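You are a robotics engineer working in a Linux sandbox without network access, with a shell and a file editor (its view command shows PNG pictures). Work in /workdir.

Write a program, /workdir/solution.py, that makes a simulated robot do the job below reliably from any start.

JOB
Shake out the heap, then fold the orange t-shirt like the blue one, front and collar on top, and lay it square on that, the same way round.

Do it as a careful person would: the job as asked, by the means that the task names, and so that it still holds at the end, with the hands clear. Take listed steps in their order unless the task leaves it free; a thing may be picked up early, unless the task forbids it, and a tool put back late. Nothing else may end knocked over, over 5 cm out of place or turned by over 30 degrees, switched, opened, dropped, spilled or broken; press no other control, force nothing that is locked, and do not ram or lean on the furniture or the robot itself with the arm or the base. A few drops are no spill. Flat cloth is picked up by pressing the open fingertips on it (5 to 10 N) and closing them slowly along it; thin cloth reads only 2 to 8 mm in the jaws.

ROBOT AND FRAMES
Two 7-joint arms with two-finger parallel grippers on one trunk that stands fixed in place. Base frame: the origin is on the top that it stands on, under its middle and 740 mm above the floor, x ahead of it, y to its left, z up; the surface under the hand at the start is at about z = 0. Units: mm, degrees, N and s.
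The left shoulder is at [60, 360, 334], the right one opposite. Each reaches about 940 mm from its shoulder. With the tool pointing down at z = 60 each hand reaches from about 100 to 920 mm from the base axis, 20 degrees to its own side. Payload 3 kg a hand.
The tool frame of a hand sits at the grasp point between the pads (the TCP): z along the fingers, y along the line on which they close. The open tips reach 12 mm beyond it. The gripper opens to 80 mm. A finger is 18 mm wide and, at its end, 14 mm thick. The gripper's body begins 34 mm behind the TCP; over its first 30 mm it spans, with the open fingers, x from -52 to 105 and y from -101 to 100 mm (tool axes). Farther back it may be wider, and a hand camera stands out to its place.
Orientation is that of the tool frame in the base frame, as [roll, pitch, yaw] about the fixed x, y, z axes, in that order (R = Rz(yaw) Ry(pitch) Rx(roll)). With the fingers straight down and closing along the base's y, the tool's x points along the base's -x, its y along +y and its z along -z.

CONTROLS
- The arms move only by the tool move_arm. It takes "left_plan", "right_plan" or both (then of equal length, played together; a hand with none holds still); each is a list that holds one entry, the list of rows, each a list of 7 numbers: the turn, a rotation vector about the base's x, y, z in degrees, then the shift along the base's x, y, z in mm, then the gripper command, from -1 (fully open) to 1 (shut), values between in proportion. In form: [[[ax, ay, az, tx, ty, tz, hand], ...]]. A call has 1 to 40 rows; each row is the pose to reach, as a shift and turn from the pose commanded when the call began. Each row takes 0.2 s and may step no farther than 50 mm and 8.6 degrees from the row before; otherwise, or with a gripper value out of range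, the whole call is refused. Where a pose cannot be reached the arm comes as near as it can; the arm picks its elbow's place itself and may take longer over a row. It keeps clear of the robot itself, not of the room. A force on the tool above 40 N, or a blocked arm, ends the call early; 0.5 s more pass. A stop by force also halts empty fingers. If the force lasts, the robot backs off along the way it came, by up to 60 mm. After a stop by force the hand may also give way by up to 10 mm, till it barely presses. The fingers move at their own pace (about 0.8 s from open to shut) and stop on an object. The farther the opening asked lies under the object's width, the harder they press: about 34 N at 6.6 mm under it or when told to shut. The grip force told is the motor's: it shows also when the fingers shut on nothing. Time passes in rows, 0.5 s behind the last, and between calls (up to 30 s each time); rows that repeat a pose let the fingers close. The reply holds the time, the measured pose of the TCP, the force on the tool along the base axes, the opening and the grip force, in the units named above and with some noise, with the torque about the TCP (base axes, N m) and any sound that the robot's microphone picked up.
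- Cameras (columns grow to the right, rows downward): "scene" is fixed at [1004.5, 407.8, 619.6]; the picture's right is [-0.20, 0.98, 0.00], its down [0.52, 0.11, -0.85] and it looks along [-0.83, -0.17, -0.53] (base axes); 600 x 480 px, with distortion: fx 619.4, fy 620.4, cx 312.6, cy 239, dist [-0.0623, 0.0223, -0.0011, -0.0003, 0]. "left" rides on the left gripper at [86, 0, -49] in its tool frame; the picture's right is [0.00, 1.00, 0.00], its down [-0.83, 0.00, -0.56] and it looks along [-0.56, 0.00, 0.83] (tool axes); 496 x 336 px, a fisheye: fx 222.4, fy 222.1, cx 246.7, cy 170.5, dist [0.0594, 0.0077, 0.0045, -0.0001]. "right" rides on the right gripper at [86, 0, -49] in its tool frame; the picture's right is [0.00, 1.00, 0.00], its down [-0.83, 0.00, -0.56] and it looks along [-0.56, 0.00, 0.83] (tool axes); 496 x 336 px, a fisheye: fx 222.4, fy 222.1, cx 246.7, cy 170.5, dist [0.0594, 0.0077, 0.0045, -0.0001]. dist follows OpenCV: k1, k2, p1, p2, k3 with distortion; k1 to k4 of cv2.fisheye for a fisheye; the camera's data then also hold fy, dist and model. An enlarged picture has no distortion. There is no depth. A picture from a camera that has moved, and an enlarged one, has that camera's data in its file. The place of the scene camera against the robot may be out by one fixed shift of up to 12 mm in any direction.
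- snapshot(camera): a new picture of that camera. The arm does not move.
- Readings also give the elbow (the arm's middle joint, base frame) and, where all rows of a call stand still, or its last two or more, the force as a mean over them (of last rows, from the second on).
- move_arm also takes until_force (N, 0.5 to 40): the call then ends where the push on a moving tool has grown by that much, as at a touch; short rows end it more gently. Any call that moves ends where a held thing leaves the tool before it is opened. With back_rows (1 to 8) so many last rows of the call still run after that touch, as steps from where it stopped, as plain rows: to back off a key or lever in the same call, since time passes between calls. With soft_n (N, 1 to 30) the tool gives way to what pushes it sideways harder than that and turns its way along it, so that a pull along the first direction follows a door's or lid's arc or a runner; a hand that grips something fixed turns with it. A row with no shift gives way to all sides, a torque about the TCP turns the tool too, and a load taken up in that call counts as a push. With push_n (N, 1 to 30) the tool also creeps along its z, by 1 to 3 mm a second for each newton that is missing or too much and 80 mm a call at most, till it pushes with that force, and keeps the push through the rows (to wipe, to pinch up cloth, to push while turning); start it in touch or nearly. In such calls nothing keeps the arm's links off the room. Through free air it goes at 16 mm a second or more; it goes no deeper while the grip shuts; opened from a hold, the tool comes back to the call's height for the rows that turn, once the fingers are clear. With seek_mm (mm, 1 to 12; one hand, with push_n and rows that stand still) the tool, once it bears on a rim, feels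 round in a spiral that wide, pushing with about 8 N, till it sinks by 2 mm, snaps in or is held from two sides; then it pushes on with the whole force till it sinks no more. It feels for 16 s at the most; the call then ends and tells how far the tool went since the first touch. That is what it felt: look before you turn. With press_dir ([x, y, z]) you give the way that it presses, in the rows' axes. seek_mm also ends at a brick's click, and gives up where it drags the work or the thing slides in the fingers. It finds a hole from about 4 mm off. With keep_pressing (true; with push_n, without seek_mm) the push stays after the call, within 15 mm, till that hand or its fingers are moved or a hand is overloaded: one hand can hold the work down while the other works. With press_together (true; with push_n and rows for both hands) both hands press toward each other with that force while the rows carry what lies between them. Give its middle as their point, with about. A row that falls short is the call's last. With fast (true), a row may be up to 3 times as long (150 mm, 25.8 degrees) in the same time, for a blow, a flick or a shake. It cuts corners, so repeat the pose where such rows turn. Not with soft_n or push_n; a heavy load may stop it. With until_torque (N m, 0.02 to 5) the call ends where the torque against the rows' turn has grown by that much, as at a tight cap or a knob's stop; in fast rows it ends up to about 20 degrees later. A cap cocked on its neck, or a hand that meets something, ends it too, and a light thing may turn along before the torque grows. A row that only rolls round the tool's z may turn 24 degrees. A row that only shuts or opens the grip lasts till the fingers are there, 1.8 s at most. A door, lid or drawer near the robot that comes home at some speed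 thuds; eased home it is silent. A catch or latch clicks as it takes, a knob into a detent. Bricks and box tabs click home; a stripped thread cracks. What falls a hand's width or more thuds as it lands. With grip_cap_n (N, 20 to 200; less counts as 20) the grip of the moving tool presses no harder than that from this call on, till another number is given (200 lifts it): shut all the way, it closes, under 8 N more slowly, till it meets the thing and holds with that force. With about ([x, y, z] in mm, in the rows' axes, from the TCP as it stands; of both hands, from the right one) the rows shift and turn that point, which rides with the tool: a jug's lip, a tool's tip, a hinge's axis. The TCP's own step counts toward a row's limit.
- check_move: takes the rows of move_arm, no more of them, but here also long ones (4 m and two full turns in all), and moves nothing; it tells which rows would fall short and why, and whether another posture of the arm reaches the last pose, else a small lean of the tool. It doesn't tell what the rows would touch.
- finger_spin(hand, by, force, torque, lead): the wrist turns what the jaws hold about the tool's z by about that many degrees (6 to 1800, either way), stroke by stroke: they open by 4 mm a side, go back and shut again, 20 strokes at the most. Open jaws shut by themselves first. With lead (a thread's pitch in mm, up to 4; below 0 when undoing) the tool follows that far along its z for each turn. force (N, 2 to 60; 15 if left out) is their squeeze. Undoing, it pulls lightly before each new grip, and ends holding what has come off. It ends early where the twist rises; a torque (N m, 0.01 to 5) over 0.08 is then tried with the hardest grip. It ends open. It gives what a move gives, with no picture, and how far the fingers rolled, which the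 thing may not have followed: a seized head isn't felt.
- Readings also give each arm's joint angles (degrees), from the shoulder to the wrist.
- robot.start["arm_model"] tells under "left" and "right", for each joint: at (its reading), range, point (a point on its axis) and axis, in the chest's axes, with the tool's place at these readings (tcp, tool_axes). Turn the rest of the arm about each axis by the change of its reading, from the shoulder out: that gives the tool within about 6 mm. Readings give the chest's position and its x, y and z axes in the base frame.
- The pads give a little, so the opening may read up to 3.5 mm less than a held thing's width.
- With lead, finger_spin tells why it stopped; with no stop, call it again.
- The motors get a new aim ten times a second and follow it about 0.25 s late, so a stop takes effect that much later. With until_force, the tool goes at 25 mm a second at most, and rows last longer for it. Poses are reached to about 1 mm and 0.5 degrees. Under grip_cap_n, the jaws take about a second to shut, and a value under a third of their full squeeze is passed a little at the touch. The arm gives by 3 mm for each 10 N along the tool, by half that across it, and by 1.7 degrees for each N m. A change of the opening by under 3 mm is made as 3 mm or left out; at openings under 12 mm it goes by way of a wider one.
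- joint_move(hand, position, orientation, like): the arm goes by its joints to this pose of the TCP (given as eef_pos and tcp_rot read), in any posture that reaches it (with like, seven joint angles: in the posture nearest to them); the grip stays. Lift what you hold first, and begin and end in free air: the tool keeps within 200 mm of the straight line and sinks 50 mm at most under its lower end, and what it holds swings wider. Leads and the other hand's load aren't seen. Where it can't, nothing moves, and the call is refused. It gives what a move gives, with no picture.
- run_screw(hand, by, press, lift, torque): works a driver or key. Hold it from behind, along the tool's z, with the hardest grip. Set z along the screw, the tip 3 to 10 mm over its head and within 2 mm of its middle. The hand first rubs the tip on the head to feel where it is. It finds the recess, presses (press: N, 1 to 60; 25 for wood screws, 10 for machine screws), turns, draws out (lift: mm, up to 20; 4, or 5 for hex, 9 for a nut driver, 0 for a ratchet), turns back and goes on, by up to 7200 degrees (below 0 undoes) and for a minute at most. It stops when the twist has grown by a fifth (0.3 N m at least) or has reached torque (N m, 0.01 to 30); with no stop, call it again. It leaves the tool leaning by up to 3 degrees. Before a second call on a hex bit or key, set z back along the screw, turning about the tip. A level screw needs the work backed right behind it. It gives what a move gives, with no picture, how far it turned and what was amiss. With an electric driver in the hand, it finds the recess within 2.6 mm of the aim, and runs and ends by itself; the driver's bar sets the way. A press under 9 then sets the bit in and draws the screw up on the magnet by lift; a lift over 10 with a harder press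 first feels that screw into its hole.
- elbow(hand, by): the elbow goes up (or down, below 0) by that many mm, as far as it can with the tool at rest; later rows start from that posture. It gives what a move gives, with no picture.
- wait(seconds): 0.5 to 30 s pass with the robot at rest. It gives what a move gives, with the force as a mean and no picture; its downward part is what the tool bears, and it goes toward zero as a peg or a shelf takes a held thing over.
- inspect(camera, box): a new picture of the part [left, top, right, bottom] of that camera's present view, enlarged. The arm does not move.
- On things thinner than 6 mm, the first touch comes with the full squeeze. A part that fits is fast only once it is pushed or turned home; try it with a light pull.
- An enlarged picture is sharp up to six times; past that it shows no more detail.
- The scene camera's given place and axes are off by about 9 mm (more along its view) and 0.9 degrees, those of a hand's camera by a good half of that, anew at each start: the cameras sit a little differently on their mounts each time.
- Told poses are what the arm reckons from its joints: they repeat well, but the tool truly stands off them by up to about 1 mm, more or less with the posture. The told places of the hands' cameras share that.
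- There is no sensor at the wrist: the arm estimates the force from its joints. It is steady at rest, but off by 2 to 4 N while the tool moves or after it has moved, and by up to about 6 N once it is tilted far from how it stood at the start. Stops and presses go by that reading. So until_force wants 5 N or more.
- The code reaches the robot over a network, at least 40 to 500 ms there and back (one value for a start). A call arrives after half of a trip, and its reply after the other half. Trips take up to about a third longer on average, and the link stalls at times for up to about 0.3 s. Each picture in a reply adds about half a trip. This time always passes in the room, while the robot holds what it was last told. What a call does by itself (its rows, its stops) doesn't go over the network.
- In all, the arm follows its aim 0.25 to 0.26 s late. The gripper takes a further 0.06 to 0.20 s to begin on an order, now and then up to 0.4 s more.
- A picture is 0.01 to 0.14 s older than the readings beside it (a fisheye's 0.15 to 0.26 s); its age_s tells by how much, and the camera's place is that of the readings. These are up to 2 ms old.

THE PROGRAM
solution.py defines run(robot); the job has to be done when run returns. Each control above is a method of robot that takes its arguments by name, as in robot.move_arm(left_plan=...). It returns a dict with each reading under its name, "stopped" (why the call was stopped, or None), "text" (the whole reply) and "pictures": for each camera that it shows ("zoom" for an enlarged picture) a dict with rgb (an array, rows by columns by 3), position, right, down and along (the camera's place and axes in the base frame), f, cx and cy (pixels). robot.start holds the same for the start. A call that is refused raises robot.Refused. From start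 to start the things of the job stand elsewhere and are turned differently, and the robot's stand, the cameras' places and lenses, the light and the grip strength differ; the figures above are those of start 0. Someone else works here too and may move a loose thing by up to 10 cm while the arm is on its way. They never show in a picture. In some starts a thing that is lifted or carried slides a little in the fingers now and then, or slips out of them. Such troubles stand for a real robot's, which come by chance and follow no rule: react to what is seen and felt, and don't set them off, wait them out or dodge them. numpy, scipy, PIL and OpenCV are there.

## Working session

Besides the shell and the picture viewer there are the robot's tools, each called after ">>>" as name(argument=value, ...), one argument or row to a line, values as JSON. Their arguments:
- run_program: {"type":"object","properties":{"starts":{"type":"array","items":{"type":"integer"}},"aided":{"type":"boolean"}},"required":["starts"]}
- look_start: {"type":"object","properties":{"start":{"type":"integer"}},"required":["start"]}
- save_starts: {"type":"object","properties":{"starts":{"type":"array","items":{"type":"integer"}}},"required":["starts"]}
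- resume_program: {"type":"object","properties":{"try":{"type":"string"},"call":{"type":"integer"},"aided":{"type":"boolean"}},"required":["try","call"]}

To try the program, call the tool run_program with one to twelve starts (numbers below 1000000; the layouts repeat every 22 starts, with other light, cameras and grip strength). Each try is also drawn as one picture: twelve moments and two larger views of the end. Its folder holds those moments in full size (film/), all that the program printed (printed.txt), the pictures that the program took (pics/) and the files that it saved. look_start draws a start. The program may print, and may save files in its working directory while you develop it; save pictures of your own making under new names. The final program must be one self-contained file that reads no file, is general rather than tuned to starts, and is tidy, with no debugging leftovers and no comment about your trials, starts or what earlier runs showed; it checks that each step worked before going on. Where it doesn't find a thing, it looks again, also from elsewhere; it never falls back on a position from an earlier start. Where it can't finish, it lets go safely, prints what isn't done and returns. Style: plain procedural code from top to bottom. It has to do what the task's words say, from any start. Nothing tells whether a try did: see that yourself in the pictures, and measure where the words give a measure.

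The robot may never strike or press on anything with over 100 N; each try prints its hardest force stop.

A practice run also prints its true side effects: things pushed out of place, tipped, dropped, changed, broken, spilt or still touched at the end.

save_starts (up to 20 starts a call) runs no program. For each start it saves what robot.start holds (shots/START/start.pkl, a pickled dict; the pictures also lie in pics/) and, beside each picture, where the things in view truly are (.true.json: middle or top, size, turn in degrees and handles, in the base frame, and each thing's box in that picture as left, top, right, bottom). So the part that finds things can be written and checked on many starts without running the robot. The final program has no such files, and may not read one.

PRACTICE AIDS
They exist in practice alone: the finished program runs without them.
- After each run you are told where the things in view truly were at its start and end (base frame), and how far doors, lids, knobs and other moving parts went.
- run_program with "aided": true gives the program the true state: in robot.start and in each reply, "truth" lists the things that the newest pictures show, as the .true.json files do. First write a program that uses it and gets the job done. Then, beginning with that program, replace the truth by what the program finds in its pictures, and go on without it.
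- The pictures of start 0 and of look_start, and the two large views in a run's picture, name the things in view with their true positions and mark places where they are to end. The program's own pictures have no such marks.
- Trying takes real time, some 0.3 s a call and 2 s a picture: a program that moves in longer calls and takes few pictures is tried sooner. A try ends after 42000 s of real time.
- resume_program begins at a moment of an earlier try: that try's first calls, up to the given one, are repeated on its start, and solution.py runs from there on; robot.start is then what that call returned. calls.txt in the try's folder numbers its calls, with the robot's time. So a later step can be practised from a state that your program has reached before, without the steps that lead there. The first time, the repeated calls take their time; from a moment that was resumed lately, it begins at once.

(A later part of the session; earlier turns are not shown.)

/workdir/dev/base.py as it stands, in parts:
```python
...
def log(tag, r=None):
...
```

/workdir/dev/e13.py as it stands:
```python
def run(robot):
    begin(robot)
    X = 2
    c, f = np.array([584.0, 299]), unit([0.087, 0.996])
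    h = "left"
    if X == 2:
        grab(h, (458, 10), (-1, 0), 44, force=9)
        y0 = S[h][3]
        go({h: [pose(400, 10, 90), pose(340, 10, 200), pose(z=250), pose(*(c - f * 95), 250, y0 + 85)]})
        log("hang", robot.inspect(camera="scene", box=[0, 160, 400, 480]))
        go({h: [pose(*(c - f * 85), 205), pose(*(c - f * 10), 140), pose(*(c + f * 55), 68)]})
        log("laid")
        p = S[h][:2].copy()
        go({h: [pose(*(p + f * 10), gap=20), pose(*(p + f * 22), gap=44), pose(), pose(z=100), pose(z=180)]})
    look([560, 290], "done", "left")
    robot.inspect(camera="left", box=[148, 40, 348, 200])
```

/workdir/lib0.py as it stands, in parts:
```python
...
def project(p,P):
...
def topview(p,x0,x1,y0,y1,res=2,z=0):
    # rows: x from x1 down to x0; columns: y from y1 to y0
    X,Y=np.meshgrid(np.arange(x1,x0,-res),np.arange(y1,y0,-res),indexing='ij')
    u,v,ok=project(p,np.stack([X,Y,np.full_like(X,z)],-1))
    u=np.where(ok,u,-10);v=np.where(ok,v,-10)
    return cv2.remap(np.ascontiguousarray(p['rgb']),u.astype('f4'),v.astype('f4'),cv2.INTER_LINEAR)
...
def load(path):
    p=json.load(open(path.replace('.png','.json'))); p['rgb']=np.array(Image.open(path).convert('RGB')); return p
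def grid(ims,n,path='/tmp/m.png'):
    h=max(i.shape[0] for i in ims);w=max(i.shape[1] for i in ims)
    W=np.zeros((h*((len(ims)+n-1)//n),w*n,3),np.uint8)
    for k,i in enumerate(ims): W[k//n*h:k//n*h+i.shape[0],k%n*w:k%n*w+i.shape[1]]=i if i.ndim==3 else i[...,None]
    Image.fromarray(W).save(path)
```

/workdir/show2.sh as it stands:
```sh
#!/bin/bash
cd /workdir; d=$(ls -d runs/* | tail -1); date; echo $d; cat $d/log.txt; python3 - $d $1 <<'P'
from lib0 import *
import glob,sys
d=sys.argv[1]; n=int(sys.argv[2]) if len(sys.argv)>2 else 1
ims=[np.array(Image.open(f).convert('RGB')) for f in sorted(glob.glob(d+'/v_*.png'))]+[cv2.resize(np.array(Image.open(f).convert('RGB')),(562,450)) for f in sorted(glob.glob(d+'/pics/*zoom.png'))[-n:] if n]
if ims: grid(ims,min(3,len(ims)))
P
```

>>> resume_program(
  try="016_start186",
  call=70,
  aided=true,
)

```text
start 186: the program ran to its end; ended at 168 s after 10 calls; force stops 0; side effects: none; picture: runs/017_start186/film.png
truly, at the start (base frame, mm): orange t-shirt middle [363.0, 434.0, 33.0], its own corners (two of the hem, then the upper outer ends) [[416.0, 344.0, 3.0], [404.0, 433.0, 1.0], [422.0, 515.0, 4.0], [277.0, 381.0, 1.0]], the middle of its top edge [305.0, 517.0, 11.0], 23% lying open; folded blue t-shirt middle [584.0, 299.0, 30.0], turned 175.0 degrees; folded yellow t-shirt middle [589.0, 294.0, 10.0], turned 172.0 degrees
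truly, at the end (base frame, mm): orange t-shirt middle [579.0, 299.0, 57.0], its own corners (two of the hem, then the upper outer ends) [[576.0, 215.0, 45.0], [550.0, 247.0, 59.0], [560.0, 288.0, 53.0], [620.0, 268.0, 56.0]], the middle of its top edge [556.0, 215.0, 48.0], 25% lying open; folded blue t-shirt middle [585.0, 299.0, 30.0], turned 175.0 degrees; folded yellow t-shirt middle [589.0, 294.0, 10.0], turned 172.0 degrees
```

```bash
/workdir/show2.sh 2
```

```text
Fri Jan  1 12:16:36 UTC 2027
runs/017_start186
[pinched] t=157.3 real=273 l:[416, 10, 18, -90, 0] op 4.7 F [-0.9, -0.5, 6.6] r:[441, -359, 300, 20, 0] op 79.8 F [0.4, -2.5, 2.9]
     own [[273, -4, 14], [271, 43, 20], [339, 31, 18], [334, -61, 9]] neck [267, -1, 17] open 0.23 top 41.0
[hang] t=161.7 real=315 l:[576, 205, 247, -5, 0] op 4.2 F [-1.0, 0.2, 0.2] r:[441, -359, 300, 20, 0] op 79.8 F [-1.0, 0.0, 0.7]
     own [[569, 202, 70], [556, 225, 74], [552, 217, 147], [624, 194, 127]] neck [556, 182, 80] open 0.1 top 258.0
[laid] t=164.1 real=343 l:[588, 354, 69, -5, 0] op 4.2 F [0.7, 0.6, 2.0] r:[441, -359, 300, 20, 0] op 79.8 F [-1.2, 0.7, 1.0]
     own [[574, 215, 46], [551, 247, 60], [560, 287, 53], [619, 268, 56]] neck [554, 213, 50] open 0.23 top 92.0
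[done] t=167.2 real=362 l:[597, 290, 319, 0, -25] op 80.0 F [-0.2, -0.9, -0.3] r:[441, -359, 300, 20, 0] op 79.8 F [1.3, 0.8, 0.0]
     own [[576, 215, 45], [550, 247, 59], [560, 288, 53], [620, 268, 56]] neck [556, 215, 48] open 0.25 top 84.0
```

View /tmp/m.png

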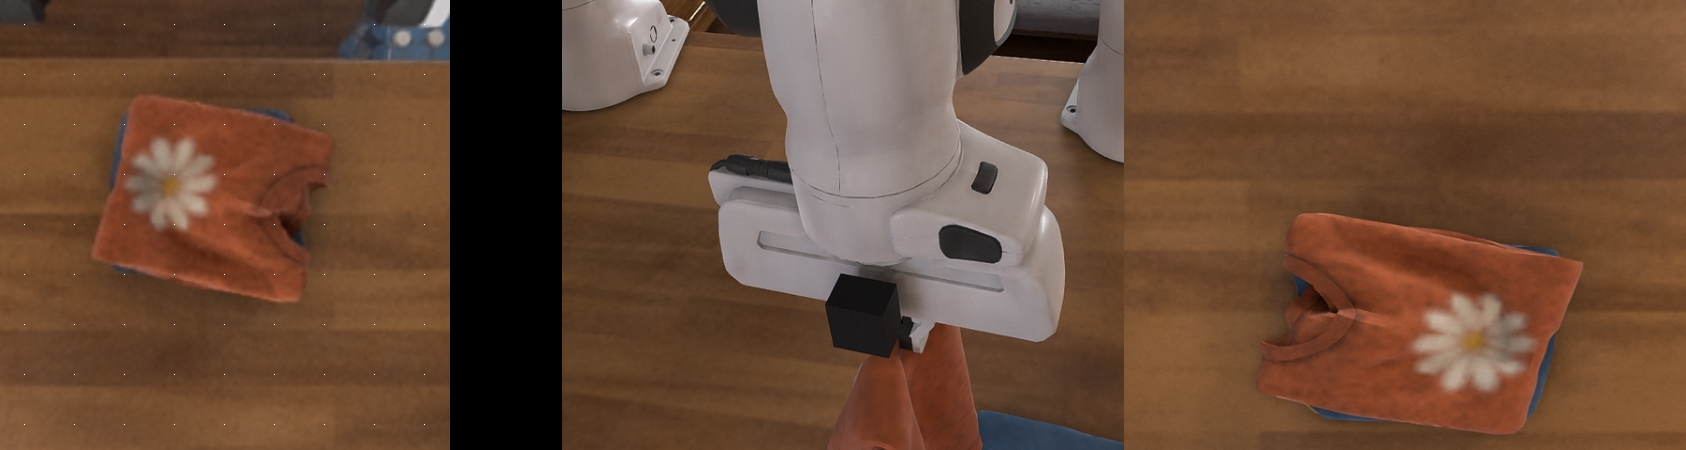

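```bash
cd /workdir
cat > dev/cal.py <<'E'
import sys; sys.path.insert(0,'/workdir')
from lib0 import load, grid
import glob, time, json
import numpy as np, cv2
from scipy.spatial.transform import Rotation as Rot
from scipy.optimize import least_squares

def rays(p, uv):
    K = np.array([[p["f"], 0, p["cx"]], [0, p["fy"], p["cy"]], [0, 0, 1]])
    n = cv2.fisheye.undistortPoints(np.array(uv, float).reshape(-1, 1, 2), K, np.array(p["dist"][:4], float)).reshape(-1, 2)
    d = np.c_[n, np.ones(len(n))]
    return d / np.linalg.norm(d, axis=1)[:, None]

def axes(p): return np.array([p["right"], p["down"], p["along"]], float).T

def calibrate(pics):
    sift = cv2.SIFT_create(1500, contrastThreshold=0.012)
    feats = []
    for h, p in pics:
        grey = np.log(p["rgb"].astype("f4").mean(2) + 8)
        grey = np.clip(128 + 110 * (grey - cv2.GaussianBlur(grey, (0, 0), 20)), 0, 255).astype("u1")
        v, u = np.indices(grey.shape)
        keep = (v < p["cy"] + 58) & (np.hypot(u - p["cx"], v - p["cy"]) < p["f"] * 1.0)
        k, d = sift.detectAndCompute(grey, keep.astype("u1"))
        feats.append((rays(p, np.array([q.pt for q in k]) - 0.25), d))
    pairs = []
    for i in range(len(pics)):
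        for j in range(i):
            (a, da), (b, db) = feats[i], feats[j]
            m = np.array([(x.queryIdx, x.trainIdx) for x, y in cv2.BFMatcher().knnMatch(da, db, k=2) if x.distance < 0.75 * y.distance]).reshape(-1, 2).astype(int)
            pairs += [(i, j, *a[k], *b[l]) for k, l in m]
    pairs = np.array(pairs)
    which = np.array([h == "right" for h, p in pics], int)
    R0 = np.array([axes(p) for h, p in pics]); P0 = np.array([p["position"] for h, p in pics], float)
    def meet(x, pr):
        x = x.reshape(2, 6)[which]
        R = R0 @ Rot.from_rotvec(x[:, 3:], degrees=True).as_matrix()
        P = P0 + np.einsum("nij,nj->ni", R0, x[:, :3])
        i, j = pr[:, :2].astype(int).T
        a, b = np.einsum("nij,nj->ni", R[i], pr[:, 2:5]), np.einsum("nij,nj->ni", R[j], pr[:, 5:8])
        n = np.cross(a, b); nn = (n * n).sum(1); w = P[j] - P[i]
        s, t = (np.cross(w, b) * n).sum(1) / nn, (np.cross(w, a) * n).sum(1) / nn
        return (w * n).sum(1) / np.sqrt(nn) / np.hypot(s, t) * 222, P[i] + s[:, None] * a, np.minimum(s, t)
    x = np.zeros(12)
    for gate in (5, 1.5, 0.8):
        e, X, s = meet(x, pairs)
        ok = (abs(e) < gate) & (s > 200) & (s < 2500)
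        pr = pairs[ok]; flat = (abs(X[ok, 2]) < 6 + 4 * gate)
        res = lambda x: np.r_[meet(x, pr)[0] / 0.3, meet(x, pr)[1][flat, 2] / 3, x / ([3] * 3 + [0.35] * 3 + [3] * 3 + [0.35] * 3)]
        x = least_squares(res, x, loss="soft_l1").x
    e, X, s = meet(x, pr)
    return x.reshape(2, 6), (len(pairs), len(pr), flat.sum(), np.round(np.std(e), 2), np.round(np.median(X[flat, 2]), 1), np.round(np.std(X[flat, 2]), 1))

def fixed(p, x):
    R = axes(p); q = dict(p)
    q["position"] = np.array(p["position"]) + R @ x[:3]
    q["right"], q["down"], q["along"] = (R @ Rot.from_rotvec(x[3:], degrees=True).as_matrix()).T
    return q

def survey(s):
    return [("left" if "left" in f else "right", load(f)) for f in sorted(glob.glob(f'/workdir/runs/007_start{s}/pics/*.png'))[3:]]

if __name__ == "__main__":
    from lib0 import topview
    for s in [0,1,2,3,5,6,7,9,10,12,14,19]:
        pics = survey(s); t = time.time()
        x, info = calibrate(pics)
        T = {t['name']: t for c in ['scene','left','right'] for t in json.load(open(f'/workdir/shots/{s}/pics/000_{c}.true.json'))['things']}
        c = T['folded blue t-shirt']['centre']
        out = []
        for use in (0, 1):
            C = []
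            for h, p in pics:
                q = fixed(p, x[int(h == "right")] * use); q['rgb'] = q['rgb'].copy(); q['rgb'][int(q['cy']) + 62:] = 0
                t_ = topview(q, c[0]-150, c[0]+150, c[1]-150, c[1]+150, 1, 34).astype(float)
                m = t_[..., 2] > 1.0 * t_[..., 0] + 3
                if m.sum() > 27000 and (t_.sum(2)[20:-20,20:-20] < 5).sum() < 50:
                    n, lab, st, cen = cv2.connectedComponentsWithStats(cv2.morphologyEx(m.astype('u1'), cv2.MORPH_OPEN, np.ones((9, 9))))
                    k = 1 + st[1:, 4].argmax(); C.append((150 - cen[k][::-1]).round().astype(int).tolist())
            out.append(C)
        print(s, x.round(1).tolist(), info, round(time.time() - t, 1)); print('   ', out[0], '\n   ', out[1])
E
python3 dev/cal.py
```

```text
0 [[3.6, -2.9, 9.0, -0.5, -0.1, -0.2], [2.3, -2.7, -7.2, -0.1, 0.4, 0.4]] (748, 442, np.int64(79), np.float64(0.34), np.float64(-0.5), np.float64(4.3)) 0.5
    [[-6, -1], [-3, -8]] 
    [[-2, 5], [-3, 1]]
1 [[0.8, -0.1, -13.5, -0.1, 0.6, 0.1], [-1.1, 2.1, 5.6, -0.5, -0.3, -0.2]] (1349, 691, np.int64(58), np.float64(0.3), np.float64(0.1), np.float64(4.6)) 0.5
    [[8, 11], [-6, 7]] 
    [[4, 11], [6, 5]]
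2 [[-2.9, -3.1, -12.8, 0.0, 0.1, -0.0], [4.8, -2.8, -3.3, 0.0, 0.1, 0.0]] (772, 300, np.int64(43), np.float64(0.31), np.float64(-0.4), np.float64(3.6)) 0.5
    [[7, 1], [10, 5]] 
    [[2, 13], [3, 5], [3, 2]]
3 [[4.8, 1.7, 0.1, 0.0, 0.0, -0.0], [-1.4, 5.7, -0.3, -0.2, -0.3, -0.9]] (1051, 714, np.int64(16), np.float64(0.3), np.float64(0.7), np.float64(3.6)) 0.5
    [[0, 2], [-5, 7]] 
    [[1, 7], [0, 0]]
5 [[-0.5, 4.4, -5.6, 0.3, 0.4, 0.7], [3.6, -1.7, -4.1, 0.0, -0.2, 0.5]] (924, 570, np.int64(42), np.float64(0.29), np.float64(0.4), np.float64(4.2)) 0.5
    [[1, 1], [0, -3]] 
    [[-1, 4], [0, 0]]
6 [[0.5, -5.8, -2.6, 0.4, 0.0, 0.5], [-1.4, -3.3, -11.3, -0.0, 0.3, -0.5]] (895, 568, np.int64(50), np.float64(0.3), np.float64(-0.3), np.float64(3.3)) 0.5
    [[12, 5], [4, -5]] 
    [[-1, 6], [-1, 1]]
7 [[0.7, 1.2, -2.6, -0.1, 0.6, 0.3], [4.2, 0.4, -4.6, -0.3, -0.2, 0.1]] (1187, 848, np.int64(46), np.float64(0.3), np.float64(-0.3), np.float64(5.1)) 0.5
    [[-1, 0], [-4, -3]] 
    [[1, 7], [0, 1]]
9 [[1.0, 1.0, -5.7, 0.4, 0.4, 0.1], [6.8, -1.5, 3.3, -0.2, -0.7, 0.1]] (1183, 844, np.int64(50), np.float64(0.29), np.float64(0.3), np.float64(4.1)) 0.5
    [[5, 0], [0, 4]] 
    [[1, 4], [2, 1]]
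10 [[0.8, 1.1, 1.0, -0.0, 1.0, -0.0], [-1.3, 2.3, -1.7, -0.2, 0.1, -0.3]] (659, 488, np.int64(332), np.float64(0.29), np.float64(0.1), np.float64(3.7)) 0.5
    [[-6, -8], [-3, 10]] 
    [[-4, -5], [-2, 1]]
12 [[3.5, 3.5, -2.2, -0.1, 0.0, -0.1], [7.2, -4.3, -1.0, 0.3, 0.1, -0.6]] (1438, 1109, np.int64(54), np.float64(0.29), np.float64(-0.6), np.float64(3.6)) 0.6
    [[-3, 0], [10, -7]] 
    [[1, 3], [0, 0]]
14 [[1.0, -5.3, 4.0, -0.7, 0.4, 0.9], [2.2, -0.2, 1.8, -0.3, -0.4, 0.2]] (931, 570, np.int64(49), np.float64(0.29), np.float64(0.1), np.float64(4.4)) 0.5
    [[0, -3], [-4, 4]] 
    [[-1, 6], [-1, 2]]
19 [[1.3, -0.0, -3.7, 0.1, 0.0, -0.1], [-1.5, 0.7, 6.9, -0.2, 0.3, -0.1]] (711, 419, np.int64(32), np.float64(0.32), np.float64(0.9), np.float64(4.1)) 0.5
    [[-1, 4], [-4, -1]] 
    [[-2, 4], [-2, 0]]
```

```bash
cd /workdir && cat > dev/cal2.py <<'E'
import sys; sys.path.insert(0,'/workdir'); sys.path.insert(0,'/workdir/dev')
from cal import *
from lib0 import project
RES=2.5
GX,GY=np.arange(-100,800,RES),np.arange(-700,700,RES)
XYZ=np.stack([*np.meshgrid(GX,GY,indexing='ij'),np.zeros((len(GX),len(GY)))],-1)
def flat_view(p):
    u,v,ok=project(p,XYZ)
    ok&=(v<p['cy']+60)&(v>2)&(np.hypot(u-p['cx'],v-p['cy'])<p['f']*.9)
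    L=np.log(cv2.remap(p['rgb'],u.astype('f4'),v.astype('f4'),cv2.INTER_LINEAR).astype('f4')+5)
    g=L.mean(2); hp=cv2.GaussianBlur(g,(0,0),.8)-cv2.GaussianBlur(g,(0,0),4)
    hp=hp/np.sqrt(cv2.GaussianBlur(hp*hp,(0,0),8)+1e-4)
    wood=ok&(L[...,0]-L[...,2]>.35)&(L[...,0]-L[...,1]<.5)
    return np.clip(128+45*hp,0,255).astype('u1'),cv2.erode(wood.astype('u1'),np.ones((21,21)))
def matches(pics,x):
    Q=[fixed(p,x[int(h=='right')]) for h,p in pics]; V=[flat_view(q) for q in Q]; out=[]
    for i in range(len(Q)):
        for j in range(i):
            c=cv2.goodFeaturesToTrack(V[i][0],150,.01,12,mask=V[i][1]&V[j][1],blockSize=15)
            if c is None: continue
            for u,v in c.reshape(-1,2).astype(int):
                if min(u,v)<22 or u>len(GY)-23 or v>len(GX)-23: continue
                s=cv2.matchTemplate(V[j][0][v-21:v+22,u-21:u+22],V[i][0][v-13:v+14,u-13:u+14],cv2.TM_CCOEFF_NORMED)
                a,b=np.unravel_index(s.argmax(),s.shape)
                if s[a,b]<.55 or min(a,b)<1 or max(a,b)>15: continue
                n=s[a-1:a+2,b-1:b+2]
                gv,gu=np.gradient(n); H=np.array([[n[0,1]+n[2,1]-2*n[1,1],(gv[1,2]-gv[1,0])/2],[(gv[1,2]-gv[1,0])/2,n[1,0]+n[1,2]-2*n[1,1]]])
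                if np.linalg.eigvalsh(H).max()>-.015: continue
                d=np.array([a-8,b-8])-np.linalg.solve(H,[gv[1,1],gu[1,1]])
                A=XYZ[v,u]; B=A+[*d*RES,0]
                out.append((i,j,*(A-Q[i]['position'])@axes(Q[i]),*(B-Q[j]['position'])@axes(Q[j])))
    return np.array(out)
def miss(pics,x,pr):
    which = np.array([h == "right" for h, p in pics], int)
    R0 = np.array([axes(p) for h, p in pics]); P0 = np.array([p["position"] for h, p in pics], float)
    x = x.reshape(2, 6)[which]
    R = R0 @ Rot.from_rotvec(x[:, 3:], degrees=True).as_matrix(); P = P0 + np.einsum("nij,nj->ni", R0, x[:, :3])
    o=[]
    for k,r in ((pr[:,0].astype(int),pr[:,2:5]),(pr[:,1].astype(int),pr[:,5:8])):
        d=np.einsum("nij,nj->ni",R[k],r); o.append(P[k,:2]-d[:,:2]*(P[k,2]/d[:,2])[:,None])
    return o[0]-o[1]
def cal2(pics):
    x=np.zeros(12)
    for sc in (3,1):
        pr=matches(pics,x.reshape(2,6))
        x=least_squares(lambda x:np.r_[miss(pics,x,pr).ravel()/sc,x/np.tile([4,4,6,.5,.5,.5],2)],x,loss='cauchy').x
    return x.reshape(2,6),pr
if __name__=='__main__':
  np.set_printoptions(suppress=True,linewidth=200)
  for s in [0,1,2,3,5,6,7,9,10,12,14,19]:
    pics=survey(s); t=time.time(); x,pr=cal2(pics); t=time.time()-t; x1,_=calibrate(pics)
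    print(s,len(pr),round(t,1),[np.percentile(np.linalg.norm(miss(pics,y,pr),axis=1),[50,80]).round(1).tolist() for y in (0*x,x1,x)],'\n   ',x.ravel().round(1),'\n   ',x1.ravel().round(1))
E
python3 dev/cal2.py
```

```text
0 501 0.6 [[10.6, 17.3], [1.1, 1.8], [0.7, 1.6]] 
    [ 4.9 -1.2  9.9 -0.4 -0.2 -0.3  3.6 -1.5 -7.3 -0.   0.3  0.4] 
    [ 3.6 -2.9  9.  -0.5 -0.1 -0.2  2.3 -2.7 -7.2 -0.1  0.4  0.4]
1 509 0.6 [[12.8, 18.6], [1.0, 1.7], [0.5, 1.0]] 
    [  2.    0.4 -12.5  -0.    0.5   0.1   0.4   4.7   5.1  -0.3  -0.4  -0.1] 
    [  0.8  -0.1 -13.5  -0.1   0.6   0.1  -1.1   2.1   5.6  -0.5  -0.3  -0.2]
2 655 0.7 [[9.1, 13.1], [1.6, 3.1], [1.0, 2.4]] 
    [  0.9  -1.2 -13.3   0.2  -0.1  -0.1   5.4  -0.7  -3.8   0.2   0.   -0. ] 
    [ -2.9  -3.1 -12.8   0.    0.1  -0.    4.8  -2.8  -3.3   0.    0.1   0. ]
3 169 0.6 [[11.9, 14.7], [3.8, 5.3], [1.0, 3.7]] 
    [ 3.6  2.  -3.   0.1  0.1 -0.1 -2.4  6.8 -4.3 -0.1 -0.3 -0.9] 
    [ 4.8  1.7  0.1  0.   0.  -0.  -1.4  5.7 -0.3 -0.2 -0.3 -0.9]
5 377 0.6 [[4.6, 9.1], [1.4, 2.6], [0.9, 2.3]] 
    [ 0.8  6.2 -5.7  0.4  0.3  0.7  4.1 -1.2 -5.4  0.1 -0.3  0.5] 
    [-0.5  4.4 -5.6  0.3  0.4  0.7  3.6 -1.7 -4.1  0.  -0.2  0.5]
6 357 0.6 [[8.6, 13.8], [1.4, 2.5], [0.8, 1.7]] 
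    [  2.3  -4.1  -3.4   0.6  -0.1   0.4  -0.4  -2.7 -11.3   0.    0.2  -0.6] 
    [  0.5  -5.8  -2.6   0.4   0.    0.5  -1.4  -3.3 -11.3  -0.    0.3  -0.5]
7 330 0.6 [[8.6, 12.4], [3.0, 4.9], [0.8, 2.0]] 
    [ 1.3  4.1 -4.5  0.1  0.5  0.1  4.1  2.1 -6.8 -0.3 -0.1 -0.1] 
    [ 0.7  1.2 -2.6 -0.1  0.6  0.3  4.2  0.4 -4.6 -0.3 -0.2  0.1]
9 255 0.6 [[9.4, 12.7], [1.4, 2.9], [0.8, 2.1]] 
    [ 2.   1.8 -4.9  0.5  0.2  0.   7.2 -2.   3.4 -0.2 -0.8  0. ] 
    [ 1.   1.  -5.7  0.4  0.4  0.1  6.8 -1.5  3.3 -0.2 -0.7  0.1]
10 1207 0.9 [[13.1, 18.6], [0.8, 1.3], [0.6, 1.0]] 
    [ 2.4  2.6  1.3  0.1  0.8  0.  -1.2  3.  -2.  -0.1  0.1 -0.3] 
    [ 0.8  1.1  1.  -0.   1.  -0.  -1.3  2.3 -1.7 -0.2  0.1 -0.3]
12 284 0.7 [[13.6, 17.0], [1.1, 2.4], [0.6, 1.9]] 
    [ 3.6  4.5 -1.1  0.   0.  -0.1  7.2 -4.3 -2.2  0.3  0.1 -0.5] 
    [ 3.5  3.5 -2.2 -0.1  0.  -0.1  7.2 -4.3 -1.   0.3  0.1 -0.6]
14 341 0.6 [[10.7, 14.7], [1.7, 2.6], [0.7, 1.6]] 
    [ 1.8 -2.7  6.3 -0.6  0.3  0.8  1.8  3.1  2.7 -0.  -0.3  0.2] 
    [ 1.  -5.3  4.  -0.7  0.4  0.9  2.2 -0.2  1.8 -0.3 -0.4  0.2]
19 151 0.4 [[5.9, 9.3], [1.8, 3.5], [1.0, 2.2]] 
    [ 1.5  2.5 -5.8  0.3 -0.  -0.1 -0.3  1.8  6.1 -0.1  0.2 -0.3] 
    [ 1.3 -0.  -3.7  0.1  0.  -0.1 -1.5  0.7  6.9 -0.2  0.3 -0.1]
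```

```bash
cd /workdir; cat > dev/tab.py <<'E'
import sys; sys.path.insert(0,'/workdir'); sys.path.insert(0,'/workdir/dev')
from cal2 import *
import pickle, warnings
warnings.simplefilter('ignore')
R=4
gx,gy=np.arange(-200,1000,R),np.arange(-900,900,R)
G=np.stack([*np.meshgrid(gx,gy,indexing='ij'),np.zeros((len(gx),len(gy)))],-1)
def views(Q):
    out=[]
    for p in Q:
        u,v,ok=project(p,G)
        ok&=(v<p['cy']+60)&(v>1)&(u>1)&(u<494)&(np.hypot(u-p['cx'],v-p['cy'])<p['f']*1.1)
        L=np.log(cv2.remap(cv2.GaussianBlur(p['rgb'],(0,0),.6),u.astype('f4'),v.astype('f4'),cv2.INTER_LINEAR).astype('f4')+4)
        L[~ok]=np.nan; out.append(L)
    return np.array(out)
if __name__=='__main__':
    ims=[]; D={}
    for s in [0,1,2,3,5,6,7,9,10,12,14,19]:
        pics=survey(s); x,pr=cal2(pics); Q=[fixed(p,x[int(h=='right')]) for h,p in pics]; D[s]=Q
        L=views(Q)
        F=np.stack([L[...,0]-L[...,1],L[...,2]-L[...,1],L.mean(-1)*.25],-1)
        g=np.array([[cv2.Sobel(cv2.GaussianBlur(f,(0,0),.8),-1,a,1-a)/8 for a in (0,1)] for f in F])
        gm=np.nanmedian(g,0)
        mag=np.nan_to_num(np.sqrt((gm**2).sum((0,3))))
        ims.append(np.clip(mag*12000,0,255).astype('u1')[::-1,::-1])
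    pickle.dump(D,open('/tmp/Q.pkl','wb'))
    grid(ims,4)
E
python3 dev/tab.py
```

```text
(no output)
```

View /tmp/m.png

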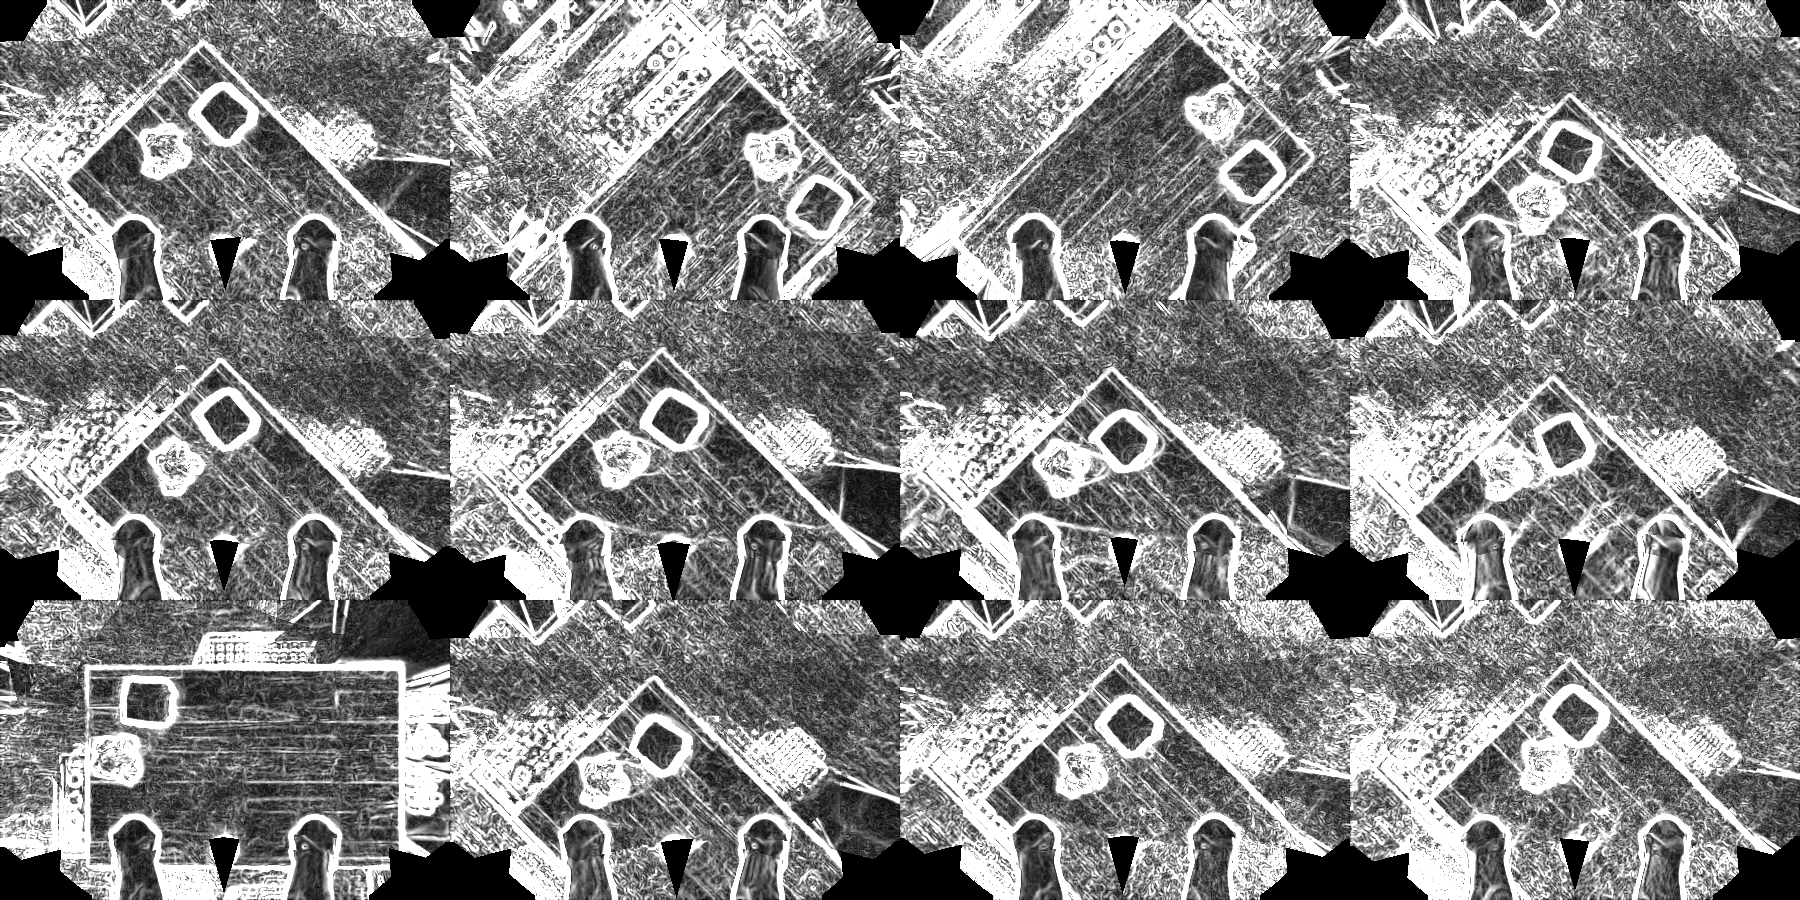

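```bash
cd /workdir; ls; ls dev runs; wc -l dev/*.py
```

```text
dev
lib0.py
pics
runs
shots
show.sh
show2.sh
solution.py
start0
dev:
base.py
c5.py
c6.py
cal.py
cal2.py
e1.py
e10.py
e11.py
e12.py
e13.py
e2.py
e3.py
e4.py
e5.py
e6.py
e7.py
e8.py
e9.py
kin.py
mock.py
tab.py

runs:
002_start1
003_start0
004_start10
004_start32
005_start10
005_start120
005_start32
005_start54
005_start76
005_start98
006_start10
006_start120
006_start142
006_start164
006_start186
006_start208
006_start230
006_start252
006_start32
006_start54
006_start76
006_start98
007_start0
007_start1
007_start10
007_start12
007_start14
007_start19
007_start2
007_start3
007_start5
007_start6
007_start7
007_start9
008_start186
009_start186
010_start186
011_start186
012_start186
013_start186
014_start186
015_start186
016_start186
017_start186
  131 dev/base.py
   36 dev/c5.py
   79 dev/c6.py
   81 dev/cal.py
   52 dev/cal2.py
   23 dev/e1.py
    7 dev/e10.py
   18 dev/e11.py
   30 dev/e12.py
   16 dev/e13.py
   54 dev/e2.py
  115 dev/e3.py
   13 dev/e4.py
   50 dev/e5.py
   13 dev/e6.py
   15 dev/e7.py
   10 dev/e8.py
    8 dev/e9.py
   38 dev/kin.py
   54 dev/mock.py
   27 dev/tab.py
  870 total
```

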